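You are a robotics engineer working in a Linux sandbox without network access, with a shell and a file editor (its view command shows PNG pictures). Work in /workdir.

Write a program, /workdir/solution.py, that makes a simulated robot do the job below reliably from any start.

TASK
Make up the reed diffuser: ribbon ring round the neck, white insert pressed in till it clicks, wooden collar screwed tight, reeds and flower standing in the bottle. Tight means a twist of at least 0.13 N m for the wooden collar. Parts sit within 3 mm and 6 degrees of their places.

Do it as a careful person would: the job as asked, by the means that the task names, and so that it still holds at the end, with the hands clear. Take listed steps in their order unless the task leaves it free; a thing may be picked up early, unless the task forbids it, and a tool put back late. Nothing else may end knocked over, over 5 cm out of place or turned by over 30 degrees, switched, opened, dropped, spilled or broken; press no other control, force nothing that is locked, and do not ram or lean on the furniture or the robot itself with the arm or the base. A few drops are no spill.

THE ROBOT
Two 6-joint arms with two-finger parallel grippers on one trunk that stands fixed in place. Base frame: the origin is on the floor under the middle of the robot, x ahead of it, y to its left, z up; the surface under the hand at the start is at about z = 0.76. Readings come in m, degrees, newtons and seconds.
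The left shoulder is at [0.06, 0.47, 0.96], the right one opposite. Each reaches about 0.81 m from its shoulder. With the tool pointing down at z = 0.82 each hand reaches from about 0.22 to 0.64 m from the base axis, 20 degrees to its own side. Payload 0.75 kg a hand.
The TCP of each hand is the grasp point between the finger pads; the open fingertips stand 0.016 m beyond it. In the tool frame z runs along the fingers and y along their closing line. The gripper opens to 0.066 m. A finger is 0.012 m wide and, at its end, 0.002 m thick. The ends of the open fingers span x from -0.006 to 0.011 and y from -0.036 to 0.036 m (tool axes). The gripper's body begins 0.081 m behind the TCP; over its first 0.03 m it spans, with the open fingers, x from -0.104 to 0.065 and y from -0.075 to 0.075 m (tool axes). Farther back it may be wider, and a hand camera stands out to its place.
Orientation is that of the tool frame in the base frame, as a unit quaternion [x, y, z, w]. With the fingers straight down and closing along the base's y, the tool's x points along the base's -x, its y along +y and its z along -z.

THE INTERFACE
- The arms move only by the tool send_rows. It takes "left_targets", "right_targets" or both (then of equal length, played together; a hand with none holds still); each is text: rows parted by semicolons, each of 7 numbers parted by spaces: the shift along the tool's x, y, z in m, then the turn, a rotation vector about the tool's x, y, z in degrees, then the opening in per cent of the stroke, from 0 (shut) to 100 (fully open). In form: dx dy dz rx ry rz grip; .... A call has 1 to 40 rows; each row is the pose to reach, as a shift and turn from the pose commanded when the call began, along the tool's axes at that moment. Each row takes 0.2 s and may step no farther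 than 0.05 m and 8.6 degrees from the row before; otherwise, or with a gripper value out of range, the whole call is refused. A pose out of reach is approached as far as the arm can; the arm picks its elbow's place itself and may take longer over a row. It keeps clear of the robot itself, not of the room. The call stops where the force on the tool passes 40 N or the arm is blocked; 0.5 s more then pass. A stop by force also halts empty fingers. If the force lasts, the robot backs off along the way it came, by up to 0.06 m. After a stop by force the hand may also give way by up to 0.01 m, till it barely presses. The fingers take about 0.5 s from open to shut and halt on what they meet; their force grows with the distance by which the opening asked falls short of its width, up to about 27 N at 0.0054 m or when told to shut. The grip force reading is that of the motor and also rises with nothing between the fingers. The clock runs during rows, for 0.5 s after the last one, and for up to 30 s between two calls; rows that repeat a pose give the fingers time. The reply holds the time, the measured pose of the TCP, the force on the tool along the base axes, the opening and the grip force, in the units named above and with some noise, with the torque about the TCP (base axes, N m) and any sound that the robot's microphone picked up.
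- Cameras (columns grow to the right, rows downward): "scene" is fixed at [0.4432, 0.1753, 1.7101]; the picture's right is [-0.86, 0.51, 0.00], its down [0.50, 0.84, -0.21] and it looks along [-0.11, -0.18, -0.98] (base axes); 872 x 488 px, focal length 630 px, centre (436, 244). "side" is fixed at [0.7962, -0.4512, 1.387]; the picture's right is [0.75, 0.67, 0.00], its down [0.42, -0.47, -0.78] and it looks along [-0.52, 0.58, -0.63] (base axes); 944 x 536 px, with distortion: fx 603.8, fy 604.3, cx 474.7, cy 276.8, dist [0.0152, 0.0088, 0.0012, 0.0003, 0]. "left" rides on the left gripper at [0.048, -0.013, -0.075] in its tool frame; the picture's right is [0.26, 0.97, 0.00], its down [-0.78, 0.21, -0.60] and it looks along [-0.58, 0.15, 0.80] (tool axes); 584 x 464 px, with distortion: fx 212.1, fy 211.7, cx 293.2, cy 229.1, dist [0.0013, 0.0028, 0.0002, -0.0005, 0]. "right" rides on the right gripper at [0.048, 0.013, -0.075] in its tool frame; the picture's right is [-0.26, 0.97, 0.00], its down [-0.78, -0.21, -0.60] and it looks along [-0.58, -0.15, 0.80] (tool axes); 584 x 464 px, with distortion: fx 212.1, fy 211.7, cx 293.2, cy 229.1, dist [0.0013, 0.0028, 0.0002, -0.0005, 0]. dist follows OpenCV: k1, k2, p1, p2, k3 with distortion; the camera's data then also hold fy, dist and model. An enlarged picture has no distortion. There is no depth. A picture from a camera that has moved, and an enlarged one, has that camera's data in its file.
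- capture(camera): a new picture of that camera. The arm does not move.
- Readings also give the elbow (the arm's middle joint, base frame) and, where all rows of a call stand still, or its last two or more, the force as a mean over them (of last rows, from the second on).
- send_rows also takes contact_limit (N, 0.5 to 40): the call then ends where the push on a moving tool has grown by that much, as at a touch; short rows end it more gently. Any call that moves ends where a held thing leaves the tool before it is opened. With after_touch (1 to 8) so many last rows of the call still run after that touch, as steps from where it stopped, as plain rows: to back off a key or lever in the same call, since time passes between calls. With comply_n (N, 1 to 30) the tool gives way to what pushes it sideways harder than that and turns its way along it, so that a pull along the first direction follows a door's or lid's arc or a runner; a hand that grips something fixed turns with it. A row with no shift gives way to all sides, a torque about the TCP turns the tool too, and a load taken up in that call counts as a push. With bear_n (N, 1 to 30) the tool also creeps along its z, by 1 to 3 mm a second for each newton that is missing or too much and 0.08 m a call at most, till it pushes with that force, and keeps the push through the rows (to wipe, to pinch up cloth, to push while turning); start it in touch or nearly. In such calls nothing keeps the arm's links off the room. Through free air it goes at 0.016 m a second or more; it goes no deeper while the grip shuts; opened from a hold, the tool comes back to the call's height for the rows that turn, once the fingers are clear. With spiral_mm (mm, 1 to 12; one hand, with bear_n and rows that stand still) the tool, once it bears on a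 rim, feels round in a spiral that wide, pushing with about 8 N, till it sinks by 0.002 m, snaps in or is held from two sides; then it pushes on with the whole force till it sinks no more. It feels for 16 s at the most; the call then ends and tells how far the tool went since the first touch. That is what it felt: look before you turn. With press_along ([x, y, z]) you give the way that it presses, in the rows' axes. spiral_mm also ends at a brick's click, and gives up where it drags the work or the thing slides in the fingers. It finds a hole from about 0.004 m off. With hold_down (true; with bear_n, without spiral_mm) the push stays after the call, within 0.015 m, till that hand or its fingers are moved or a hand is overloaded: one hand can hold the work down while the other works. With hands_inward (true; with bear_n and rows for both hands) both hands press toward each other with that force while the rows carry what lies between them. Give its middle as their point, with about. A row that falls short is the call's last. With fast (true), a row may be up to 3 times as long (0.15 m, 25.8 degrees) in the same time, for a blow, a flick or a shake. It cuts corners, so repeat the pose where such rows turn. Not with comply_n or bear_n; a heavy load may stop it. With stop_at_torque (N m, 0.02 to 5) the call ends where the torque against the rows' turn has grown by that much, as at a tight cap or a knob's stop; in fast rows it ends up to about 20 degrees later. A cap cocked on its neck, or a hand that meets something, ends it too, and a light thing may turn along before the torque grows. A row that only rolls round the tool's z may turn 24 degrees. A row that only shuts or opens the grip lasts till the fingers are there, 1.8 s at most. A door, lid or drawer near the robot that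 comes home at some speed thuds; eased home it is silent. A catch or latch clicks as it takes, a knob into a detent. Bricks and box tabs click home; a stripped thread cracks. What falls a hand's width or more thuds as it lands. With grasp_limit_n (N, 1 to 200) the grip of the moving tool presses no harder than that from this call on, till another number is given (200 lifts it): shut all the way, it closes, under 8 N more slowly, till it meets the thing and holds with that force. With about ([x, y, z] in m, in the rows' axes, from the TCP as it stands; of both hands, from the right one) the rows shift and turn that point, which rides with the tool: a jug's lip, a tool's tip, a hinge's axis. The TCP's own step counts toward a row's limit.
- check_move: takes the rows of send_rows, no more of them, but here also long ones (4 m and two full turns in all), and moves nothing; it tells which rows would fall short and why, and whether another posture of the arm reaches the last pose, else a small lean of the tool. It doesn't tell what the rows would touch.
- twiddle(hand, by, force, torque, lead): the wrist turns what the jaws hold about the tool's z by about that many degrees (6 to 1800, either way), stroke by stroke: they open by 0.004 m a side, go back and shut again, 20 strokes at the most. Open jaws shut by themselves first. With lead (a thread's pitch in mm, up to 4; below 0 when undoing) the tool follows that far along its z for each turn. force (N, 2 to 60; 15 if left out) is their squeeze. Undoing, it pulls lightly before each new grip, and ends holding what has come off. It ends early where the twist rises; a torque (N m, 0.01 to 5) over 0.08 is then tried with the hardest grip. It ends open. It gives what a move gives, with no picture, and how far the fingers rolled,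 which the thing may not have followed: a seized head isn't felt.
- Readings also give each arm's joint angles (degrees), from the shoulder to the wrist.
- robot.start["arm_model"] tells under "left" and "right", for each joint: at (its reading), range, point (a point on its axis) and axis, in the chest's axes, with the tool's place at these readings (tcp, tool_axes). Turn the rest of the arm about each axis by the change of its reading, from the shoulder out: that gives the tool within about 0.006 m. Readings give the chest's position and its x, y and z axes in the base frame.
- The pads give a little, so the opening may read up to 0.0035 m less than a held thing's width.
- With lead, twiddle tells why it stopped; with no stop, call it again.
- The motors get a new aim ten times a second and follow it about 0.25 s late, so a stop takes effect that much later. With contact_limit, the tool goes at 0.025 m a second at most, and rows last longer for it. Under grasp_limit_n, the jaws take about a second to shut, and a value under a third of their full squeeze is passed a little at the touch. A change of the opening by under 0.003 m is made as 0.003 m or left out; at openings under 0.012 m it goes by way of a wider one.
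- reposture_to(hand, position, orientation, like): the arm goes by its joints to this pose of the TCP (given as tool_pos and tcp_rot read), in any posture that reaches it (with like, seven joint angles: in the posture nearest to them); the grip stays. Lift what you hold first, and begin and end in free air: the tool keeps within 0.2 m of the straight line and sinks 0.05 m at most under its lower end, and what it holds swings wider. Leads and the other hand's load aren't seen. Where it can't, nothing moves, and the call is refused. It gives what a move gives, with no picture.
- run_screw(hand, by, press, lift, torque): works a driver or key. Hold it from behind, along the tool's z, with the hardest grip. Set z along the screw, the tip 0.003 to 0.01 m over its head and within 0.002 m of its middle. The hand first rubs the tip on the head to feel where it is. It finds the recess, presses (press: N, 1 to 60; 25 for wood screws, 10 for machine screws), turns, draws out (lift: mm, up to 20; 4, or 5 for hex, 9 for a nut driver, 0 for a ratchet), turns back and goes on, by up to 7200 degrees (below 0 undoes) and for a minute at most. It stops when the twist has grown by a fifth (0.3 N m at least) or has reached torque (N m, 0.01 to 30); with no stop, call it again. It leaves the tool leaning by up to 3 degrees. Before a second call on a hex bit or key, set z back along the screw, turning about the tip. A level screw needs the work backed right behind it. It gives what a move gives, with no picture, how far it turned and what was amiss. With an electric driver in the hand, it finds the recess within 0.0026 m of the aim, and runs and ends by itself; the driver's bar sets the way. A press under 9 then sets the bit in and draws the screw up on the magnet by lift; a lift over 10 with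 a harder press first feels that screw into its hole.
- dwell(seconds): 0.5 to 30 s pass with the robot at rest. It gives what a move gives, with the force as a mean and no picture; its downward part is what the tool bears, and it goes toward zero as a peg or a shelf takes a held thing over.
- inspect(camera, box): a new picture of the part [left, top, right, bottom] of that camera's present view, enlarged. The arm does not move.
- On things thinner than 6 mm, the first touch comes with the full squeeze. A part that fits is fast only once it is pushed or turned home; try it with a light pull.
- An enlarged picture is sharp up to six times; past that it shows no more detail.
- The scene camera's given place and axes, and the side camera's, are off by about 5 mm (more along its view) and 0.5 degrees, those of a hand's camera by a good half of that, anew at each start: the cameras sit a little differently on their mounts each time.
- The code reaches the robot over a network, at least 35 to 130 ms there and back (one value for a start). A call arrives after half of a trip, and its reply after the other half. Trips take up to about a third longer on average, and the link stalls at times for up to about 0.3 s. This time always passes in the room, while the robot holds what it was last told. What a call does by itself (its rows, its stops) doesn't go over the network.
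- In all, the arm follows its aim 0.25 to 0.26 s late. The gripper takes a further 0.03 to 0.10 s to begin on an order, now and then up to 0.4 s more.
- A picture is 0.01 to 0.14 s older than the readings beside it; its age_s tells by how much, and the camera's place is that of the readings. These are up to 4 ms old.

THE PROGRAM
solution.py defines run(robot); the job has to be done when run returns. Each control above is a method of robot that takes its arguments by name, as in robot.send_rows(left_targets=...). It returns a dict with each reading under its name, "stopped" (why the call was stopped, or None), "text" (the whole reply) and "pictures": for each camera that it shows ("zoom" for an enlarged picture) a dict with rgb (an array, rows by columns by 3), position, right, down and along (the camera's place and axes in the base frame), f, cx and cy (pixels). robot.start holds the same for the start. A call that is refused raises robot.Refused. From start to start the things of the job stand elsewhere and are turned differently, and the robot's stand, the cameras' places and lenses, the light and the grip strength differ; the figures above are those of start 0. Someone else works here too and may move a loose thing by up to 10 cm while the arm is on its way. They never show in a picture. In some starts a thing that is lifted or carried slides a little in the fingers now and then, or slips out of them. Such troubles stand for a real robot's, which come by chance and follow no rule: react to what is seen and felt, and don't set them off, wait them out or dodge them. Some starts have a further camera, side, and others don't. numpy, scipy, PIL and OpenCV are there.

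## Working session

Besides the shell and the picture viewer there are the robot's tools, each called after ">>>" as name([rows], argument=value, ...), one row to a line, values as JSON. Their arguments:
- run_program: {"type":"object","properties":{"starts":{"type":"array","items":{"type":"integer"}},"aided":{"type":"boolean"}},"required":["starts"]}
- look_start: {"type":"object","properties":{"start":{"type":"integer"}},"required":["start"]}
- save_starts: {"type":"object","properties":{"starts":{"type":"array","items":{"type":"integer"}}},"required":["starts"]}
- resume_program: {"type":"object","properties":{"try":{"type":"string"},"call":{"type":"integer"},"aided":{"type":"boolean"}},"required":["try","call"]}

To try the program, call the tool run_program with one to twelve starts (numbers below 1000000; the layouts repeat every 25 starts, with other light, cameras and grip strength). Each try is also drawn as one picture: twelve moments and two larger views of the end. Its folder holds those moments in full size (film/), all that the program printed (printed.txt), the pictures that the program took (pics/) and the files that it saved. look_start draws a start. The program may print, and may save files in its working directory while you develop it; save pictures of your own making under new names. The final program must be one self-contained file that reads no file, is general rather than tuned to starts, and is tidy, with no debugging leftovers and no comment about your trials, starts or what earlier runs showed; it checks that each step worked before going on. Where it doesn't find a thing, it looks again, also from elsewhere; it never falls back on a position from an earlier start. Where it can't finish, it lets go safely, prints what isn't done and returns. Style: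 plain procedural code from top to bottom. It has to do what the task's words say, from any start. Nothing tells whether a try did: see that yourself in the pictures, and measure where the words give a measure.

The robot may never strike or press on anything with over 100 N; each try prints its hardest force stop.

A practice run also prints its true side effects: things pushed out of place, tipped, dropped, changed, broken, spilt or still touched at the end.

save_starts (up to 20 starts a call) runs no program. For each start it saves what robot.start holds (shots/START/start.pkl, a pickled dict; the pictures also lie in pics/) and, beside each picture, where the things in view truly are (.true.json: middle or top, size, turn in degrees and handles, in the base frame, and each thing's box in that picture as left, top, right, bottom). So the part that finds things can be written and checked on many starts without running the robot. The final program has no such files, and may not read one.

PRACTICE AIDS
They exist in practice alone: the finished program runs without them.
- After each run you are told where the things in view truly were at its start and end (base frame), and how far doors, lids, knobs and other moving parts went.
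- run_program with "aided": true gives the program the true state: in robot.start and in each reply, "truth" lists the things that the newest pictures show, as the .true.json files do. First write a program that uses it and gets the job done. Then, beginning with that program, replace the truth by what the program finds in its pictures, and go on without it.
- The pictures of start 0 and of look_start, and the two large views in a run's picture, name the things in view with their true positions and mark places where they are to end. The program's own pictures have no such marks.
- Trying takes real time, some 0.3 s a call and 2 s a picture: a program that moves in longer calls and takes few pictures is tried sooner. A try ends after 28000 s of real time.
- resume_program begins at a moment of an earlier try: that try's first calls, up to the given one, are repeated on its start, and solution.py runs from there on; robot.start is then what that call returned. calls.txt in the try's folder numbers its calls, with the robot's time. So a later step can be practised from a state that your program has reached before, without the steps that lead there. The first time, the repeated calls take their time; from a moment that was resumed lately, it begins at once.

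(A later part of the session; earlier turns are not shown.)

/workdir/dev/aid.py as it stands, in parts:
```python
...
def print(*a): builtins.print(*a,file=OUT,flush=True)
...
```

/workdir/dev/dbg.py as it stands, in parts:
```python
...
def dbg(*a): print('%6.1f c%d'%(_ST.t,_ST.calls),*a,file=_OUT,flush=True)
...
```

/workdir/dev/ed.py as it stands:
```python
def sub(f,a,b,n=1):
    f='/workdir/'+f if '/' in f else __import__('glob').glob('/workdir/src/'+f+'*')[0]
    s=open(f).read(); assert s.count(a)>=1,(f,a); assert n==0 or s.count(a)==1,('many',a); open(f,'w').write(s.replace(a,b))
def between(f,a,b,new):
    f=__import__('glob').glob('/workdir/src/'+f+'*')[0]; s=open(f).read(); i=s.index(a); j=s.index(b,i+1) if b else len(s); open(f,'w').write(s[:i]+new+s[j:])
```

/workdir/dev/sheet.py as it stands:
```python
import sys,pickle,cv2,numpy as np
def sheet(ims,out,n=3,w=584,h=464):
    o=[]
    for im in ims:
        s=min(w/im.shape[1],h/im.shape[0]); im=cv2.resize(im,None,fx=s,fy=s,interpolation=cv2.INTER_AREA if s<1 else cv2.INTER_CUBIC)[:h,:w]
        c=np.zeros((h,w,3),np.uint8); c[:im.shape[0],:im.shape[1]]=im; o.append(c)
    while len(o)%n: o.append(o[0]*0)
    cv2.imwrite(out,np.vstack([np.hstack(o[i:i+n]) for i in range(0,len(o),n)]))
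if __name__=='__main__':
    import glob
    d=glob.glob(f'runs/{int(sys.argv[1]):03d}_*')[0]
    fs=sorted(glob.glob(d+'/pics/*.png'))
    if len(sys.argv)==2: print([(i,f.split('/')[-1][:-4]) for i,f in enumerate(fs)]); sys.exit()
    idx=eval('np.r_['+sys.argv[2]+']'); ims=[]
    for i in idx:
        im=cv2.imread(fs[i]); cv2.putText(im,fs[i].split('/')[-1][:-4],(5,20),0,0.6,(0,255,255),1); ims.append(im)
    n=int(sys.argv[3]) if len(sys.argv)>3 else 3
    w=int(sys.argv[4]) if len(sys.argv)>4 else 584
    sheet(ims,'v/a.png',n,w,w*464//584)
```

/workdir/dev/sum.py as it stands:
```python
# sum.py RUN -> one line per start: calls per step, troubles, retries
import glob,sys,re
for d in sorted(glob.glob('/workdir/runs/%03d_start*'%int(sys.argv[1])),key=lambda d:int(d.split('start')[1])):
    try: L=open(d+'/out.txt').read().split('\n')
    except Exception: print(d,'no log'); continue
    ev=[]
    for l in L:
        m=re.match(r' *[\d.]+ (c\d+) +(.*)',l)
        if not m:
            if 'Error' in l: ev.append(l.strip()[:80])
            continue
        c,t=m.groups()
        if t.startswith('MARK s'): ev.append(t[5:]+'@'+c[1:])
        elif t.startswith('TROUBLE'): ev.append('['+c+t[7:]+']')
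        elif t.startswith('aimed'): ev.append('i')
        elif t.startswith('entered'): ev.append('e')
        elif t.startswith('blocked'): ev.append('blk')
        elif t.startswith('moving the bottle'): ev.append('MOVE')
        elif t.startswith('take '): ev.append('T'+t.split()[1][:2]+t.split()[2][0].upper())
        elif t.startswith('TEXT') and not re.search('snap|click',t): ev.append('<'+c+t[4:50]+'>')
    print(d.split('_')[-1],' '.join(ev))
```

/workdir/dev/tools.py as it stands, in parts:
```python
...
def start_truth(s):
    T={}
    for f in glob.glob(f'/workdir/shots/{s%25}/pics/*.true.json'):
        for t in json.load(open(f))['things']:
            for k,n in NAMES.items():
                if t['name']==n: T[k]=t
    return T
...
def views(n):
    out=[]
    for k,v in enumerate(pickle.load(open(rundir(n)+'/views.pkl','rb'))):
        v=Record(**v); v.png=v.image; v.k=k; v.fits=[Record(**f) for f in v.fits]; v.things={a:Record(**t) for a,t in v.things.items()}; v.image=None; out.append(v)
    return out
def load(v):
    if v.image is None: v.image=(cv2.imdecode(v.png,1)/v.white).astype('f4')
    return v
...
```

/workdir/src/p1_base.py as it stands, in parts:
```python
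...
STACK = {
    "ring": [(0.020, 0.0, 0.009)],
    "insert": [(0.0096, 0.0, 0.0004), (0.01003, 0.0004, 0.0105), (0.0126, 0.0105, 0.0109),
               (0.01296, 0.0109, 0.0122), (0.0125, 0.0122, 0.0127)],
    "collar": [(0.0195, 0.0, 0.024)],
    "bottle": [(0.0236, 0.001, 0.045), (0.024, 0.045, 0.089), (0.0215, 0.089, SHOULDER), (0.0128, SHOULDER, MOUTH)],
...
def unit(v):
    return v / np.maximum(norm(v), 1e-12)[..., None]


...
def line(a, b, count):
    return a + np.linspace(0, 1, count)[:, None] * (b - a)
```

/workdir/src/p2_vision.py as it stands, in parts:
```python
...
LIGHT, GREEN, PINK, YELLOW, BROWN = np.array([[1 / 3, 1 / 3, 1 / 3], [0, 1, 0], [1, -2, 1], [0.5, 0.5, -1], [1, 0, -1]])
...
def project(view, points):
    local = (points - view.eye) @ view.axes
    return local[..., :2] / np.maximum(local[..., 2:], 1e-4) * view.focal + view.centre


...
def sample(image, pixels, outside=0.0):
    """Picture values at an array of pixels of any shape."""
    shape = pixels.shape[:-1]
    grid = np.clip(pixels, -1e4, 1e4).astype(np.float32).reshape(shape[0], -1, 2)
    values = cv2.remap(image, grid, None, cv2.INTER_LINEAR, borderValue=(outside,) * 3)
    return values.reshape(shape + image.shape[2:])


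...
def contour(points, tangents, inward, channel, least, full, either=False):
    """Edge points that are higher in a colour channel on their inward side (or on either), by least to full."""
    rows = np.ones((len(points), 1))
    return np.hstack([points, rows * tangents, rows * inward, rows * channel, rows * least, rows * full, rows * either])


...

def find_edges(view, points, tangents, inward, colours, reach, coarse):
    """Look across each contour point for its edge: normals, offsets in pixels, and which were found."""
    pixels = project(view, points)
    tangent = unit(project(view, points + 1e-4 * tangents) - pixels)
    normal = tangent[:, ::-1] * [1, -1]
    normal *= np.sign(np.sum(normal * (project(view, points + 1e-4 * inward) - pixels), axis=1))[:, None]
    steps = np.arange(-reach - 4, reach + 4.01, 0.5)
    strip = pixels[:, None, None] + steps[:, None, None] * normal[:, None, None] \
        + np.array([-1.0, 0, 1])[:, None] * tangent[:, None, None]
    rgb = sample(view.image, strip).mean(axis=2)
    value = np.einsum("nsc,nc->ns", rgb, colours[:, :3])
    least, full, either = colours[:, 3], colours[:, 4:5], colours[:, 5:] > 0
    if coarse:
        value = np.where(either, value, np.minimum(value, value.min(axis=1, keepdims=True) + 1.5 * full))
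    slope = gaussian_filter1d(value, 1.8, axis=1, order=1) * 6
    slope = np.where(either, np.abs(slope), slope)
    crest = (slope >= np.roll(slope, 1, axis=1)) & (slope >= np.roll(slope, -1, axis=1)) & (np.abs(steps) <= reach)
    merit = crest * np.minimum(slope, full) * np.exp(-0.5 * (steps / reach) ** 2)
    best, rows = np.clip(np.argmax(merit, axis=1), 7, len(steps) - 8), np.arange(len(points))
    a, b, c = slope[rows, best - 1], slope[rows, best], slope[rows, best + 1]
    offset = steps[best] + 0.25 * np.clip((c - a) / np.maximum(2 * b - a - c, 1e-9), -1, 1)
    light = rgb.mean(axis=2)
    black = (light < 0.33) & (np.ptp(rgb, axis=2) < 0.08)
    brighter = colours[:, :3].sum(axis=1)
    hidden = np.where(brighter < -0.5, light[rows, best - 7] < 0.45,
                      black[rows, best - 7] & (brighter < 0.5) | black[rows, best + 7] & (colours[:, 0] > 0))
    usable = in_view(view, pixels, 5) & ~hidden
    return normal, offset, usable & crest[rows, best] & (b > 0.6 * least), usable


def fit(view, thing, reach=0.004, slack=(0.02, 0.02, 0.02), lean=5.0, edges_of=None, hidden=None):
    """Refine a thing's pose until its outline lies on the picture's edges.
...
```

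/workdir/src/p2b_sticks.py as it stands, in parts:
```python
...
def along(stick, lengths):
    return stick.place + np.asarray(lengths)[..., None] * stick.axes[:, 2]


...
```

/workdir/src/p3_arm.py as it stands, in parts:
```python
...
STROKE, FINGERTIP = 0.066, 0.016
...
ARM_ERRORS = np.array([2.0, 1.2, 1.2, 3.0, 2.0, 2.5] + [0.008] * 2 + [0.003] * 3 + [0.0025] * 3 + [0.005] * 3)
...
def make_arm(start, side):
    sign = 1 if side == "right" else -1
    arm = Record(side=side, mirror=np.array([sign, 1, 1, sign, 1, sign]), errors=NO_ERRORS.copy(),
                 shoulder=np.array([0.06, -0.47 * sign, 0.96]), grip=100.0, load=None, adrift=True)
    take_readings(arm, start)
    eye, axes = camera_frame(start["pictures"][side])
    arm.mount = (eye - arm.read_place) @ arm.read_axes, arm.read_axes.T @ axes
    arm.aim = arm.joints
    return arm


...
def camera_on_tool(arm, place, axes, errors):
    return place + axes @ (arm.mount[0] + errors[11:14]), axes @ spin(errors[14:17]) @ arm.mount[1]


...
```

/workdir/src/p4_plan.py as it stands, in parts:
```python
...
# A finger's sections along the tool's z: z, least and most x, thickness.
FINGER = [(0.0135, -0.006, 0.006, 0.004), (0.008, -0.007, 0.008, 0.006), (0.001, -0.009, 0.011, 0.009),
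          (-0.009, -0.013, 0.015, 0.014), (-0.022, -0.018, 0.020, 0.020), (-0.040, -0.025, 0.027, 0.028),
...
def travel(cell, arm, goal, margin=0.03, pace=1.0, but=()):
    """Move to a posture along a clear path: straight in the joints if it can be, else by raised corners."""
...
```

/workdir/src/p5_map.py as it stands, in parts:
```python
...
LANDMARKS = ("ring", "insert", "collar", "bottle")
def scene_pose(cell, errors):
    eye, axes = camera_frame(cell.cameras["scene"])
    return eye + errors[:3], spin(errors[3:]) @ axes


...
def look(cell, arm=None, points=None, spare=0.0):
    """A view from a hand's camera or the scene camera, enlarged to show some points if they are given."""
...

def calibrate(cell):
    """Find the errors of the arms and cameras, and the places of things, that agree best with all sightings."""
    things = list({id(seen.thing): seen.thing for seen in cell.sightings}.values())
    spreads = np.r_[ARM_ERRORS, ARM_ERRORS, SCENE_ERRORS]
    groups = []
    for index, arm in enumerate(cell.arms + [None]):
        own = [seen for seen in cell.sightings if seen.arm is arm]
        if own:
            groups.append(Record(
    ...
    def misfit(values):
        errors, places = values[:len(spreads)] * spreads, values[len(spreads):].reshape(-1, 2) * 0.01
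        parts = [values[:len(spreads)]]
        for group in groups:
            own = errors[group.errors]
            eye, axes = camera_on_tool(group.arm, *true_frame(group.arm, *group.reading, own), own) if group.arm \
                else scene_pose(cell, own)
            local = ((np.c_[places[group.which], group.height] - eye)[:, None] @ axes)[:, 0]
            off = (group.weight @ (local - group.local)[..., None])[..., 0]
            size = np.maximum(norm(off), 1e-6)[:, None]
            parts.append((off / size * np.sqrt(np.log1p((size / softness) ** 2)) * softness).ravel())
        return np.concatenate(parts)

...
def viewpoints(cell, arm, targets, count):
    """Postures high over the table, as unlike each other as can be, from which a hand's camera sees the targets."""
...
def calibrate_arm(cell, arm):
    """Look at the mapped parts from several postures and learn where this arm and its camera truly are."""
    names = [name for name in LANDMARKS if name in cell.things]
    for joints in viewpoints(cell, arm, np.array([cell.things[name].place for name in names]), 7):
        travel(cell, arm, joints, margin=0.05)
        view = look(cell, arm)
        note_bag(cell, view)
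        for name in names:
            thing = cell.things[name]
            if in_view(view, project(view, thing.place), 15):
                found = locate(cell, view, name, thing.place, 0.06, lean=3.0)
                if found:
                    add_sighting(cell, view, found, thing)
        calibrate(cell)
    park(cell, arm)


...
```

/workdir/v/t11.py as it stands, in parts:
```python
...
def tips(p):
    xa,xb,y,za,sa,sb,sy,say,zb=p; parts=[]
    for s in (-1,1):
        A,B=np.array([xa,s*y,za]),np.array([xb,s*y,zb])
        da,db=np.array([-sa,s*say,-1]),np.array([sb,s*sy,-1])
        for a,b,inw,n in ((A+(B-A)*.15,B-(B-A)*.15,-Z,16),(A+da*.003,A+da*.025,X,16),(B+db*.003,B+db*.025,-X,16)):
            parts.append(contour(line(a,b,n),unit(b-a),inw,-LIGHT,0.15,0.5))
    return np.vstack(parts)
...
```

```bash
cd /workdir && sed -n 40,144p src/p4_plan.py; sed -n 1,215p src/p6_parts.py
```

```text
    "reed": beads(line(0 * Z, REED * Z, 22), 0.003),
    "flower": np.vstack([beads(line(0 * Z, STEM * Z, 22), 0.003), beads((STEM + HEAD / 2) * Z, 0.022)]),
    "reeds": beads(line(0.135 * Z, 0.172 * Z, 4), np.linspace(0.012, 0.025, 4)),
    "bag": beads(line(0.07 * Z, 0.27 * Z, 6), 0.075),
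}


def finger_beads(opening):
    return np.array([(x, side * (opening + thick) / 2, z, thick / 2) for z, least, most, thick in FINGER for side in (-1, 1)
                     for x in np.linspace(least + thick / 2, most - thick / 2, 3)])


def hand_beads(opening, load=None):
    shape = [finger_beads(opening), GRIPPER_BODY]
    if load is not None:
        shape.append(placed(SHAPES[load.name], load.place, load.axes))
    return np.vstack(shape)


def arm_beads(arm, joints, hand):
    """Bead centres of the whole arm for a batch of postures, and their radii."""
    elbow, wrist, place, axes = links(arm, joints)
    shares = np.linspace(0, 1, 7)[:, None]
    centres = np.concatenate([place[:, None] + hand[:, :3] @ np.swapaxes(axes, 1, 2),
                              wrist[:, None] + shares * (elbow - wrist)[:, None],
                              elbow[:, None] + shares[1:4] * (arm.shoulder - elbow)[:, None]], axis=1)
    return centres, np.r_[hand[:, 3], np.full(7, 0.036), np.full(3, 0.045)]


def arm_now(arm, load=None):
    centres, radii = arm_beads(arm, arm.joints[None], hand_beads(arm.opening, load))
    return np.c_[centres[0], radii]


def other_arm(cell, arm):
    return cell.arms[arm is cell.arms[0]]


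def thing_beads(things):
    return np.vstack([placed(SHAPES[thing.name], thing.place, thing.axes) for thing in things] + [beads(-Z, 0)])


def obstacles(cell, arm, but=(), other=True):
    """The beads of all things that an arm has to keep clear of, with the other arm's if asked."""
    things, second = thing_beads([thing for key, thing in cell.things.items() if key not in but]), other_arm(cell, arm)
    return np.vstack([things, arm_now(second, second.load)]) if other else things


def clearance(arm, joints, hand, avoid, spare=0.0, table=True):
    """The least gap between the arm and the room for each posture; the fingers may be spare nearer the table."""
    gaps = np.full(len(joints), -1.0)
    usable = np.flatnonzero(range_left(joints) > -8)
    for first in range(0, len(usable), 60):
        batch = usable[first:first + 60]
        centres, radii = arm_beads(arm, joints[batch], hand)
        flat, others = (centres.reshape(-1, 3) - arm.shoulder).astype(np.float32), (avoid[:, :3] - arm.shoulder).astype(np.float32)
        squares = np.sum(flat ** 2, axis=1)[:, None] + np.sum(others ** 2, axis=1) - 2 * flat @ others.T
        things = (np.sqrt(np.abs(squares)) - avoid[:, 3].astype(np.float32)).min(axis=1).reshape(len(batch), -1)
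        top = centres[..., 2] - TABLE + spare * np.r_[hand[:, 2] > -0.03, np.zeros(10)] + (not table)
        bench = np.maximum(centres[..., 0] - BENCH_FRONT, centres[..., 2] - BENCH_TOP)
        gaps[batch] = (np.minimum(np.minimum(things, top), bench) - radii).min(axis=1)
    return gaps


def path_is_clear(arm, corners, hand, avoid, margin, end_gaps):
    """Whether a joint path keeps the margin, or nearly the gaps that its ends have, and a carried bottle upright."""
    path = np.vstack([line(a, b, int(np.abs(b - a).max() / 2) + 2) for a, b in zip(corners, corners[1:])])
    places, axes = links(arm, path)[2:]
    if arm.load and arm.load.name == "bottle" and angle_between(axes @ arm.load.axes[:, 2], Z).max() > 12:
        return False
    gone = np.r_[0, np.cumsum(norm(np.diff(places, axis=0)))]
    needed = np.minimum(margin, np.minimum(end_gaps[0] + 0.15 * gone, end_gaps[1] + 0.15 * (gone[-1] - gone))) - 0.003
    return all(np.all(clearance(arm, path[k::4], hand, avoid) >= needed[k::4]) for k in (2, 0, 1, 3))


def travel(cell, arm, goal, margin=0.03, pace=1.0, but=()):
    """Move to a posture along a clear path: straight in the joints if it can be, else by raised corners."""
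    hand, avoid = hand_beads(arm.opening, arm.load), obstacles(cell, arm, but)
    end_gaps = clearance(arm, np.array([arm.aim, goal]), hand, avoid)
    if arm.adrift and end_gaps[0] > 0.025:
        anchor(cell, arm)
    ends = np.array([arm.aim, goal])
    for attempt in range(150):
        corners = ends
        if attempt:
            size = min(6 + 1.5 * attempt, 60)
            change = size * (RAISE * cell.random.uniform(0, 1, (2, 1)) + cell.random.normal(0, min(0.03 * attempt, 0.4), (2, 6)))
            corners = np.insert(ends, 1, np.clip(ends + change, LOWEST, HIGHEST), axis=0)
        if path_is_clear(arm, corners, hand, avoid, margin * (1 - attempt / 400), end_gaps):
            for index in (2, 1)[:len(corners) - 2]:
                shorter = np.delete(corners, index, axis=0)
                if path_is_clear(arm, shorter, hand, avoid, margin, end_gaps):
                    corners = shorter
            dbg("   travel", arm.side, attempt, len(corners), np.round(goal), np.round(end_gaps, 3))  #DBG
            return follow(cell, arm, paced(arm, corners, pace))
    raise RuntimeError(f"the {arm.side} arm finds no clear path")


def rest_posture(arm):
    return joints_for(arm, np.array([0.33, 1.06 * arm.shoulder[1], 1.12]), tool_axes(0, 20))


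def park(cell, arm):
    if np.abs(arm.aim - rest_posture(arm)).max() > 8:
        travel(cell, arm, rest_posture(arm))


# ---------------------------------------------------------------- taking and setting down the round parts

# How each part is held: its width, the grip force, the height on it where the pads' middle line
# crosses its axis, and the height of the fingers' lowest corner.
GRASP = {"ring": Record(width=0.040, force=12, height=0.007, floor=0.002),
         "insert": Record(width=0.026, force=200, height=0.012, floor=0.0072),
         "collar": Record(width=0.039, force=200, height=0.016, floor=0.006),
         "bottle": Record(width=0.026, force=200, height=0.111, floor=0.103)}
BEARINGS = np.arange(0, 360, 15.0)
# The tool's leans and rolls for taking a part, from the best to the worst.
LEANS = [(0, 0), (10, 0), (10, 180), (20, 0), (20, 180), (30, 180), (40, 180), (50, 180), (30, 0), (40, 0), (50, 0)]


def grip_point(name, lean):
    """The point of the tool that goes to a part's axis."""
    grasp, lean = GRASP[name], np.radians(lean)
    return (FINGERTIP - (grasp.height - grasp.floor - 0.006 * np.sin(lean)) / np.cos(lean)) * Z


def bottle_parts(cell):
    return ("bottle", *cell.fitted)


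def merits(cell, arm, point, place, axes, hand, but=(), spare=0.03):
    """For each way to turn the tool: the posture that has its point at place, and from 0 to 1 how well it suits."""
    joints = joints_for(arm, place - axes @ point, axes)
    merit = np.minimum(range_left(joints) / 6, range_left(joints + 10 * RAISE) / 2)
    avoid = obstacles(cell, arm, but, other=False)
    for rise in (0, 3, 6, 9):
        able = merit > 0
        gap = clearance(arm, joints[able] + rise * RAISE, hand, avoid, spare)
        merit[able] = np.minimum(merit[able], (gap - 0.002) / 0.016)
    return joints, np.minimum(merit, 1)


def awkwardness(joints):
    """How much a posture counts against a plan: a twisted wrist does, and so does a stretched arm, which is unsteady."""
    return 0.0015 * np.abs(joints[..., 3]) + 0.0005 * np.abs(joints[..., 5]) + 0.01 * np.maximum(50 - joints[..., 2], 0)


def best_pose(cell, arm, point, place, axes, hand, but=(), allowed=True, cost=0.0):
    """The best of the ways to turn the tool, or after trouble one of the good ones. Its score is below 0 if none will do."""
    joints, merit = merits(cell, arm, point, place, axes, hand, but)
    score = np.where((merit > 0) & allowed, 1 + merit - awkwardness(joints) - cost, -9)
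    best = np.argmax(score + cell.variety * cell.random.random(len(score)))
    return Record(arm=arm, point=point, axes=axes[best], joints=joints[best], score=score[best])


def best_plan(plans):
    return max((plan for plan in plans if plan and plan.score > 0), key=lambda plan: plan.score, default=None)


def waist_bearings(arm, place):
    """Bearings of the tool at which its fingers close about the way that the waist moves them, and what each one's offset costs."""
    offsets = np.r_[-24:25:6, 156:205:6]
    return heading(place - arm.shoulder) + offsets, 0.01 * np.minimum(np.abs(offsets), np.abs(offsets - 180))


def plan_carry(cell, thing, goal):
    """The best hand, lean and opening to take a part and to hold it over a goal; None if no hand can do both.

    Work at the bottle's neck takes an almost upright tool, whose camera sees both the part and the bottle.
    """
    name, grasp, plans, to_neck = thing.name, GRASP[thing.name], [], goal[2] > TABLE + 0.05
    but = (name,) + bottle_parts(cell) * bool(to_neck)
    for room, near_bow, cost in ((0.022, 0.33, 0), (0.012, 0.5, 0.35)):
        opening = min(grasp.width + room, STROKE)
        for rank, (lean, roll) in enumerate(LEANS[:(2 if name == "insert" else 4) if to_neck else None]):
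            if any(plan.score > 1.6 - cost for plan in plans):
                break
            axes, point, hand = tool_axes(BEARINGS, lean, roll), grip_point(name, lean), hand_beads(opening)
            beside_bow = np.abs(axes[:, :, 1] @ thing.axes[:, 1]) < near_bow if name == "ring" else True
            for arm in cell.arms:
                plan = best_pose(cell, arm, point, thing.place + grasp.height * Z, axes, hand,
                                 bottle_parts(cell) if name == "bottle" else (name,), beside_bow)
                if plan.score > 0:
                    there = tool_axes(waist_bearings(arm, goal)[0][2:7], lean, roll) if name == "insert" and to_neck else axes
                    plan.score = min(plan.score, best_pose(cell, arm, point, goal + grasp.height * Z, there, hand, but).score)
                    plan.score, plan.opening = plan.score - 0.04 * rank - cost, opening
                    plans.append(plan)
    return best_plan(plans)


def go_over(cell, arm, joints, height):
    """Bring a hand to stand some height over a posture, with the other arm out of the way."""
    park(cell, other_arm(cell, arm))
    travel(cell, arm, raised(arm, joints, height))


def look_at_part(cell, arm, name, within):
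    """Measure a part on the table with a hand's camera, and check that it is within a distance of its mapped place."""
    thing = cell.things[name]
    top = STACK[name][-1][2] * Z
    for spare, radius in ((0.04, 0.012), (0.5, 0.12)):
        view = look(cell, arm, thing.place + [0 * top, top], spare)
        found = locate(cell, view, name, thing.place, radius)
        if found:
            set_thing(cell, on_table(view, found))
            dbg("   seen", name, np.round((cell.things[name].place - thing.place)[:2] * 1000, 1), round(found.match, 2))  #DBG
            if norm(cell.things[name].place - thing.place) < within:
                return found
            break
    raise RuntimeError(f"the {name} isn't where it was")


def holding(arm):
    if arm.load.name in BARE:
        return 0.0003 < arm.opening < 0.006
    return -0.006 < arm.opening - GRASP[arm.load.name].width < 0.004


def close_on(cell, name, plan, force):
    """Come down on a part and grasp it across its middle; off the middle, the fingers would squeeze it out."""
    arm, grasp = plan.arm, GRASP[name]
    aim = pinch = along(cell.things[name], grasp.height)
    for _ in range(4):
        line_up(cell, arm, plan.point, aim, plan.axes, 0.0012)
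        if lower(cell, arm, plan.point, pinch[2], 0.0012) > 0.004:
            raise RuntimeError(f"the hand doesn't get down to the {name}")
        miss = pinch - point_now(arm, plan.point)
        dbg("   at grasp", -miss * 1000, round(miss @ unit(np.cross(Z, plan.axes[:, 1])) * 1000, 1))  #DBG
        if abs(miss @ unit(np.cross(Z, plan.axes[:, 1]))) < 0.0025:
            break
        aim = aim + 0.5 * miss * [1, 1, 0]
        lift(cell, arm, 0.025)
    else:
        raise RuntimeError(f"the fingers don't come to the middle of the {name}")
    set_grip(cell, arm, 0, force)
    hold(arm, cell.things.pop(name))
    arm.load.place[1] -= along(arm.load, grasp.height)[1]
    dbg("   opening", arm.opening)  #DBG
    if not holding(arm):
        raise RuntimeError(f"the hand missed the {name}")


def take(cell, name, plan):
    """Grasp a part that stands on the table, and lift it."""
    arm, grasp = plan.arm, GRASP[name]
    dbg("take", name, arm.side, np.round(plan.joints), round(angle_between(plan.axes[:, 2], -Z)), round(plan.score, 2))  #DBG
    set_grip(cell, arm, plan.opening)
    go_over(cell, arm, plan.joints, 0.06)
    look_at_part(cell, arm, name, 0.01)
    line_up(cell, arm, plan.point, along(cell.things[name], grasp.height), plan.axes, 0.003)
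    lower(cell, arm, plan.point, TABLE + grasp.height + 0.03, 0.004)
    look_at_part(cell, arm, name, 0.005)
    close_on(cell, name, plan, grasp.force)
    lift(cell, arm, 0.025 if name == "bottle" else 0.05)


def upright(arm, bearings=BEARINGS):
    """The ways to turn a tool so that its load stands upright."""
    return turn(2, bearings) @ turn(1, 180) @ swing(arm.load.axes[:, 2], -Z)


def release(cell, arm, width):
    set_grip(cell, arm, width)
    thing, arm.load = carried(arm), None
    set_thing(cell, thing)


def free_spots(cell, thing):
    """Places on bare cloth with room round them for a thing, nearest first."""
    grid = table_grid((0.19, -0.31), (0.63, 0.31))
    own = norm(grid[..., :2] - thing.place[:2]) < (0.05 if thing.name in cell.things else 0)
    masks = level_masks(look(cell), grid, TABLE)
    edges = np.hypot(*np.gradient(cv2.GaussianBlur(masks.light, (0, 0), 1.3)))
    printed = (edges > max(0.017, 4 * np.median(edges))) & ~own
    bare = (band(np.maximum(masks.cloth, own), 0, 0.042) > 0.9) & (band(printed.astype(np.float32), 0, 0.028) < 0.02)
    spots = grid[::13, ::13][bare[::13, ::13]] + TABLE * Z
    others = thing_beads([other for key, other in cell.things.items() if key != thing.name])
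    spots = spots[(norm(spots[:, None, :2] - others[:, :2]) - others[:, 3]).min(axis=1) > 0.045]
    return spots[np.argsort(norm(spots - thing.place))]


def plan_set_down(cell, arm, place, allowed=True):
    hand = hand_beads(min(GRASP[arm.load.name].width + 0.022, STROKE))
    return best_pose(cell, arm, arm.load.place, place, upright(arm), hand, allowed=allowed)


def set_down(cell, arm, place, onward=None):
    """Stand the part in a hand on the table; the ring if possible with its bow clear of the fingers that take it onward."""
    name, plan = arm.load.name, plan_set_down(cell, arm, place)
    if onward and name == "ring":
        turned = plan_set_down(cell, arm, place, np.abs(upright(arm) @ arm.load.axes[:, 1] @ onward.axes[:, 1]) < 0.2)
        plan = turned if turned.score > 1.1 else plan
    if plan.score < 0:
        raise RuntimeError(f"the hand can't put the {name} down")
    travel(cell, arm, raised(arm, plan.joints, 0.03), margin=0.015, pace=0.5 if name == "bottle" else 1.0)
    line_up(cell, arm, arm.load.place, place, plan.axes, 0.004, skew=1.0)
    lower(cell, arm, arm.load.place, TABLE - 0.002)
    release(cell, arm, GRASP[name].width + 0.022)
    set_thing(cell, Record(name=name, place=place, axes=turn(2, heading(cell.things[name].axes[:, 0]))))
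    lift(cell, arm, 0.05)
    look_at_part(cell, arm, name, 0.015)


def put_aside(cell, arm):
    """Stand the part in a hand on a free place of the table."""
    for place in free_spots(cell, carried(arm)):
        if plan_set_down(cell, arm, place).score > 1.5:
            return set_down(cell, arm, place)


def relay(cell, name, goal, score):
    """Move a part to a place from which it is easier to carry to a goal, if there is one."""
    for arm in cell.arms:
        park(cell, arm)
    thing = cell.things[name]
    spots = free_spots(cell, thing)
    shoulders = [min((arm.shoulder for arm in cell.arms), key=lambda shoulder: norm(shoulder - end)) for end in (thing.place, goal)]
    for place in spots[np.argsort(np.maximum(norm(spots - shoulders[0]), norm(spots - shoulders[1])))][:40]:
        onward = plan_carry(cell, Record(name=name, place=place, axes=thing.axes), goal)
        first = onward and onward.score > 1.5 and plan_carry(cell, thing, place)
```

```bash
cd /workdir && cp -r src old/src_076 && cat > /tmp/e.py <<'E'
exec(open('/workdir/dev/ed.py').read())
sub('p2_','''def find_edges(view''','''def finger_outline(name, eye):
    """The ends and the flanks of the two open fingers, which are dark, in the tool's frame."""
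    parts = []
    for side in (-1, 1):
        corners = np.array([[-0.0012, 0.033, 0.0157], [0.0092, 0.033, 0.0157]]) * [1, side, 1]
        flanks = np.array([[-0.317, 0.077, -1], [0.203, 0.434, -1]]) * [1, side, 1]
        parts.append(contour(line(*corners, 22)[3:-3], X, -Z, -LIGHT, 0.15, 0.5))
        for corner, flank, inward in zip(corners, flanks, (X, -X)):
            parts.append(contour(line(corner + 0.003 * flank, corner + 0.025 * flank, 16), unit(flank), inward, -LIGHT, 0.15, 0.5))
    return np.vstack(parts)


def find_edges(view''')
sub('p3','''grip=100.0, load=None, adrift=True)''','''grip=100.0, load=None, adrift=True, tips=None)''')
sub('p5','''def calibrate(cell):''','''def sight_fingers(arm, views):
    """Keep where a hand's camera sees its own open fingertips, which tells how it sits on its mount.

    In the brightest of several views, each finger stands out against a light ground.
    """
    view = Record(**{**vars(views[0]), "image": np.max([view.image for view in views], axis=0), "eye": arm.mount[0], "axes": arm.mount[1]})
    edges, steps = finger_outline(None, None), np.arange(-0.012, 0.0121, 0.002)
    shifts = np.stack(np.meshgrid(steps, steps, 1.5 * steps), axis=-1).reshape(-1, 1, 3)
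    outside, inside = (sample(view.image, project(view, shifts + edges[:, :3] + depth * edges[:, 6:9])) @ LIGHT for depth in (-0.0015, 0.0015))
    guess = Record(name="fingers", place=shifts[np.argmax(np.minimum(outside - inside, 0.4).mean(axis=1)), 0], axes=np.eye(3))
    found = fit(view, guess, reach=0.003, lean=0.3, edges_of=finger_outline)
    if found.count >= 0.8 * len(edges):
        arm.tips = (along(found, FINGERTIP) - view.eye) @ view.axes
    dbg("   fingertips", arm.side, np.round(1000 * (along(found, FINGERTIP) - FINGERTIP * Z), 1), found.count)  #DBG


def calibrate(cell):''')
sub('p5','''                else scene_pose(cell, own)
''','''                else scene_pose(cell, own)
            if group.arm and group.arm.tips is not None:
                mount = camera_on_tool(group.arm, 0 * Z, np.eye(3), own)
                parts.append(((FINGERTIP * Z - mount[0]) @ mount[1] - group.arm.tips) / 0.0002)
''')
sub('p5','''    names = [name for name in LANDMARKS if name in cell.things]
    for joints in viewpoints(cell, arm, np.array([cell.things[name].place for name in names]), 7):
        travel(cell, arm, joints, margin=0.05)
        view = look(cell, arm)
''','''    names, views = [name for name in LANDMARKS if name in cell.things], []
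    for joints in viewpoints(cell, arm, np.array([cell.things[name].place for name in names]), 7):
        travel(cell, arm, joints, margin=0.05)
        view = look(cell, arm)
        views.append(view)
        sight_fingers(arm, views)
''')
sub('p4','''FINGER = [(0.0135, -0.006, 0.006, 0.004), (0.008, -0.007, 0.008, 0.006), (0.001, -0.009, 0.011, 0.009),''',
'''FINGER = [(0.0135, -0.006, 0.009, 0.004), (0.008, -0.007, 0.011, 0.006), (0.001, -0.009, 0.012, 0.009),''')
E
python /tmp/e.py; grep -n "def along" -A4 src/*.py; grep -n "_NEW" -B1 -A3 dev/dbg.py | head -40
cat > v/t12.py <<'E'
exec(open('/workdir/dev/tools.py').read())
import time
D=pickle.load(open('/workdir/v/tips.pkl','rb'))
R=[]
def dbg_calibration(cell,r): cell.res=r
for d0,d1 in zip(D[::2],D[1::2]):
    cell=pickle.load(open(glob.glob('/workdir/runs/'+d0['n']+'/cell_s1_*')[0],'rb')); T=start_truth(int(d0['n'].split('start')[1]))
    for a in cell.arms: a.tips=None
    calibrate(cell); r0=np.sum(cell.res**2); e0=[a.errors.copy() for a in cell.arms]
    first=[]
    for arm,d in zip(cell.arms,(d0,d1)):
        vs=[Record(image=np.dstack([im.astype('f4')]*3),focal=d['focal'],centre=d['centre'],size=np.array(im.shape[::-1])) for im in d['imgs']]
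        k=None; tt=[]
        for n in range(1,8):
            t=time.process_time(); sight_fingers(arm,vs[:n]); t=time.process_time()-t
            if arm.tips is not None: tt.append(arm.tips); k=k or n
        first.append((k,round(float(np.ptp(tt,axis=0).max()*1000),2)))
    calibrate(cell); r1=np.sum(cell.res**2)
    print(d0['n'],first,round(r0),round(r1),len(cell.res),[np.round((a.errors-e)[11:14]*1000,1) for a,e in zip(cell.arms,e0)])
print(t)
E
time python v/t12.py
```

```text
src/p2b_sticks.py:15:def along(stick, lengths):
src/p2b_sticks.py-16-    return stick.place + np.asarray(lengths)[..., None] * stick.axes[:, 2]
src/p2b_sticks.py-17-
src/p2b_sticks.py-18-
src/p2b_sticks.py-19-def ridges(view, name, points, shifts):
71-    if _ST.troubles>=12: raise SystemError('too many troubles')
72:_NEW=dict(lean=0*Z,variety=0.0,cloth=np.ones((400,640),"f4"))
063_start11 [(1, 0.14), (2, 0.1)] 27 28 52 [array([-0.8,  2.2, -0.5]), array([-0.9,  1.5, -0.1])]
063_start12 [(1, 0.08), (1, 0.04)] 32 33 57 [array([-0.1, -0.5,  0.3]), array([-0.2, -0.8, -0.2])]
063_start3 [(1, 0.27), (2, 0.05)] 47 47 45 [array([-0.8, -0.3,  1.5]), array([ 0.3, -0.5,  1. ])]
063_start5 [(1, 0.03), (1, 0.03)] 35 35 56 [array([ 0.4,  1.1, -0.4]), array([-1.3, -0.1, -0.7])]
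063_start6 [(1, 0.05), (2, 0.13)] 29 29 50 [array([ 0.1,  0.6, -0.9]), array([-0.1,  0.1,  0.5])]
063_start9 [(1, 0.03), (2, 0.04)] 41 43 53 [array([0.3, 0.7, 0.1]), array([ 0.9, -1.6,  0.2])]
067_start13 [(1, 0.07), (1, 0.04)] 25 26 55 [array([ 0.3, -0.7, -1.1]), array([ 1.6, -0.2, -0.1])]
067_start14 [(1, 0.03), (2, 0.08)] 42 42 53 [array([-0.5, -1.6, -0.4]), array([-1.2,  0.1,  1.1])]
067_start15 [(2, 0.02), (2, 0.02)] 24 26 53 [array([-0.5,  1.5, -1.2]), array([ 0.1,  1.4, -0.4])]
067_start16 [(1, 0.03), (3, 0.05)] 55 56 48 [array([-1.7, -0. , -0.1]), array([-0.7,  0.4, -0.1])]
067_start8 [(1, 0.07), (1, 0.06)] 54 56 51 [array([-2.1, -0.3,  0.7]), array([0.5, 1. , 0.7])]
067_start9 [(1, 0.03), (2, 0.04)] 45 47 52 [array([ 0.8, -0.2, -0.1]), array([ 1. , -1.4, -0.9])]
072_start19 [(1, 0.05), (2, 0.13)] 21 22 49 [array([-1.8,  1.6, -0. ]), array([ 0. ,  0.3, -0.1])]
072_start25 [(1, 0.14), (1, 0.1)] 27 31 52 [array([-0.1,  1.8, -0.9]), array([0.4, 1.6, 0.3])]
072_start26 [(1, 0.01), (3, 0.1)] 29 29 52 [array([0.4, 0.6, 0.1]), array([-0. ,  0.5,  0.6])]
072_start29 [(1, 0.12), (1, 0.03)] 21 22 50 [array([-0.4,  0.4, -0.5]), array([ 0.6,  0.6, -0.3])]
072_start32 [(1, 0.04), (3, 0.03)] 27 28 51 [array([ 0.6, -0.1,  0.1]), array([-0.4,  0.2,  1.2])]
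072_start33 [(1, 0.03), (1, 0.05)] 30 31 54 [array([-0.2, -0.4, -0.1]), array([-1.6,  0.2,  0.2])]
072_start38 [(1, 0.02), (2, 0.06)] 29 30 51 [array([-0.7, -0.7, -0.5]), array([ 0. , -0.7,  1.7])]
072_start39 [(1, 0.03), (1, 0.06)] 48 49 53 [array([-1.3,  2.1,  0.2]), array([-0.4,  1.8, -0.6])]
072_start41 [(1, 0.2), (3, 0.04)] 36 37 49 [array([ 0.7,  0.3, -0.3]), array([-0.8, -0.2, -1.2])]
072_start43 [(1, 0.09), (1, 0.14)] 22 22 41 [array([-0.3, -0.2, -0.2]), array([-0.2,  0.7, -1. ])]
076_start27 [(1, 0.14), (3, 0.04)] 37 39 49 [array([1.6, 1.6, 0.8]), array([ 0.6,  0.3, -0.6])]
076_start28 [(1, 0.1), (2, 0.14)] 33 33 49 [array([ 0.6,  0.5, -0.9]), array([-1.7, -0.6,  0.7])]
076_start30 [(1, 0.1), (2, 0.13)] 22 23 55 [array([ 0.9, -0.1, -0.3]), array([ 0.5, -0.5,  1.1])]
076_start31 [(1, 0.03), (2, 0.06)] 30 30 50 [array([1.2, 0.8, 1. ]), array([-0.2, -0.5, -0.5])]
076_start34 [(1, 0.04), (2, 0.07)] 38 37 53 [array([ 0.9, -0.9, -0.1]), array([-0.4,  0.4, -1.3])]
076_start35 [(1, 0.02), (1, 0.01)] 14 14 44 [array([ 2.2, -0.4, -2.1]), array([-0.3,  1.3,  3.8])]
076_start36 [(1, 0.04), (2, 0.1)] 11 12 42 [array([1.7, 0.5, 0.2]), array([ 1.1,  0.5, -0.6])]
076_start37 [(1, 0.05), (2, 0.04)] 36 38 54 [array([ 0.9,  0.7, -0.3]), array([ 0.2, -0.3, -0.9])]
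076_start40 [(2, 0.06), (2, 0.11)] 36 35 55 [array([ 1.4, -0.6,  1.8]), array([ 0.7, -0.9, -0.2])]
076_start42 [(1, 0.02), (2, 0.09)] 48 65 57 [array([ 0.6, -1.8,  4.1]), array([-0.8,  1.1, -0.4])]
0.0860294449999941
real	1m30.277s
user	1m45.754s
sys	0m1.537s
```

```bash
cd /workdir && cat > v/t13.py <<'E'
exec(open('/workdir/dev/tools.py').read())
D=[d for d in pickle.load(open('/workdir/v/tips.pkl','rb')) if d['n']=='076_start42']
def dbg_calibration(cell,r): cell.res=r
cell=pickle.load(open(glob.glob('/workdir/runs/076_start42/cell_s1_*')[0],'rb'))
for a in cell.arms: a.tips=None
calibrate(cell); r0=cell.res.copy(); e0=cell.arms[0].errors.copy()
for arm,d in zip(cell.arms,D):
    sight_fingers(arm,[Record(image=np.dstack([im.astype('f4')]*3),focal=d['focal'],centre=d['centre'],size=np.array(im.shape[::-1])) for im in d['imgs']])
calibrate(cell); r1=cell.res
own=[s for s in cell.sightings if s.arm is cell.arms[0]]
print(np.round(e0/ARM_ERRORS,1)); print(np.round(cell.arms[0].errors/ARM_ERRORS,1))
for s,a,b in zip(own,r0,r1[1:]): print(s.thing.name,np.round(s.reading[0]),np.round(s.local*1000),np.round(a,1),np.round(b,1))
print({k:np.round(t.place,4) for k,t in cell.things.items() if k in STACK}); print({k:t['centre'] for k,t in start_truth(42).items()})
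E
python v/t13.py; python dev/sum.py 76 | grep -A25 "start42" | cut -c1-200 | head -40
```

```text
[ 0.2  0.2 -0.4 -0.2 -0.3 -0.5  0.2  0.9 -0.1 -0.1 -0.5 -0.6  0.2 -0.  -0.   0.2  0.1]
[ 0.2 -0.4  0.2 -0.2 -0.5 -0.4  0.3  0.4 -0.1 -0.  -0.4 -0.4 -0.5  1.6 -0.5 -0.4  0.1]
insert [  86.  -54.  146.  -64.   55. -132.] [144. -87. 488.] [0.  0.1 0.3] [-0.4 -0.1  0.3]
collar [  86.  -54.  146.  -64.   55. -132.] [ 113. -123.  533.] [ 0.   0.2 -0.5] [-0.7 -0.1 -0.5]
bottle [  86.  -54.  146.  -64.   55. -132.] [206. -35. 393.] [-0.6 -0.1 -0.2] [-0.5 -0.2 -0.2]
ring [  42.   10.   78.  -12.   60. -128.] [-99. -57. 405.] [-0.8 -0.6 -0.4] [-1.1 -0.7 -0.4]
insert [  42.   10.   78.  -12.   60. -128.] [-48.  34. 434.] [-0.6  0.   0.1] [-1.1 -0.2  0.1]
collar [  42.   10.   78.  -12.   60. -128.] [-38. -18. 435.] [-0.5  0.  -0.7] [-0.9 -0.2 -0.6]
bottle [  42.   10.   78.  -12.   60. -128.] [-71. 164. 409.] [ 0.5  1.3 -0.6] [ 0.5  1.1 -0.6]
ring [  85.   19.   89.  -87.   47. -109.] [-203.  221.  432.] [ 0.9 -0.1 -1.1] [ 1.5  0.9 -1. ]
insert [  85.   19.   89.  -87.   47. -109.] [-89. 199. 382.] [ 0.3  0.1 -0.1] [ 1.3  0.9 -0. ]
collar [  85.   19.   89.  -87.   47. -109.] [-130.  177.  419.] [ 0.4 -0.2 -0.7] [ 1.1  0.8 -0.6]
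bottle [  85.   19.   89.  -87.   47. -109.] [-34. 235. 264.] [-0.   0.1 -0.2] [ 0.9  0.3 -0.1]
ring [ 60.  40.  30.  -3. 108. -40.] [ 129. -261.  274.] [ 0.2 -0.3 -0.8] [ 1.4  0.1 -0.7]
insert [ 60.  40.  30.  -3. 108. -40.] [  42. -196.  305.] [-0.1  0.1 -0.1] [ 1.1  0.1 -0.1]
collar [ 60.  40.  30.  -3. 108. -40.] [  96. -196.  306.] [ 0.2 -0.1 -0.4] [ 1.1  0.2 -0.3]
bottle [ 60.  40.  30.  -3. 108. -40.] [ -77. -174.  241.] [0.2 0.1 0.1] [1.1 0.  0.1]
ring [ 14. -18. 114.  12.  72.  -4.] [-175. -158.  420.] [ 0.   0.  -0.8] [-0.1 -0.  -0.9]
insert [ 14. -18. 114.  12.  72.  -4.] [-248. -217.  365.] [-0.2  0.6 -0. ] [-0.8  0.  -0.1]
collar [ 14. -18. 114.  12.  72.  -4.] [-247. -179.  406.] [-0.4  0.7 -0.5] [-0.9  0.4 -0.6]
ring [ 54. -17. 124.  10.  36. 113.] [-98. -58. 416.] [ 1.3 -0.2 -1.1] [ 1.1 -0.8 -1.2]
insert [ 54. -17. 124.  10.  36. 113.] [ -28. -134.  361.] [ 0.5 -0.4 -0. ] [ 0.7 -1.  -0.1]
collar [ 54. -17. 124.  10.  36. 113.] [ -80. -130.  385.] [ 0.5 -0.2 -0.6] [ 0.6 -1.  -0.7]
bottle [ 54. -17. 124.  10.  36. 113.] [  67. -126.  266.] [ 0.2  0.3 -0.1] [ 0.4  0.3 -0.2]
ring [ 66.  19.  80.  -5.  25. 134.] [ 17. 281. 393.] [-0.6 -0.3 -1. ] [-0.4 -0.2 -0.9]
insert [ 66.  19.  80.  -5.  25. 134.] [ 86. 191. 354.] [-0.3 -0.1 -0.2] [-0.3  0.5 -0.1]
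collar [ 66.  19.  80.  -5.  25. 134.] [ 38. 201. 382.] [-0.7 -0.2 -0.7] [-0.3  0.3 -0.6]
{'bottle': array([0.2696, 0.0495, 0.76  ]), 'ring': array([0.4723, 0.1125, 0.76  ]), 'insert': array([0.3936, 0.037 , 0.76  ]), 'collar': array([0.4465, 0.0408, 0.76  ])}
{'bottle': [0.27, 0.05, 0.819], 'ring': [0.471, 0.111, 0.764], 'flower': [0.399, -0.288, 0.772], 'insert': [0.394, 0.038, 0.766], 'collar': [0.447, 0.042, 0.772], 'block': [0.382, -0.082, 0.777]}
start42 s1@50 s2@50 TriL e e s3@102 TinL [c116 the hand missed the insert] TinL [c141 the hand missed the insert] TinL [c166 the hand missed the insert] TinL [c193 the hand missed the insert] TinL [c2
```

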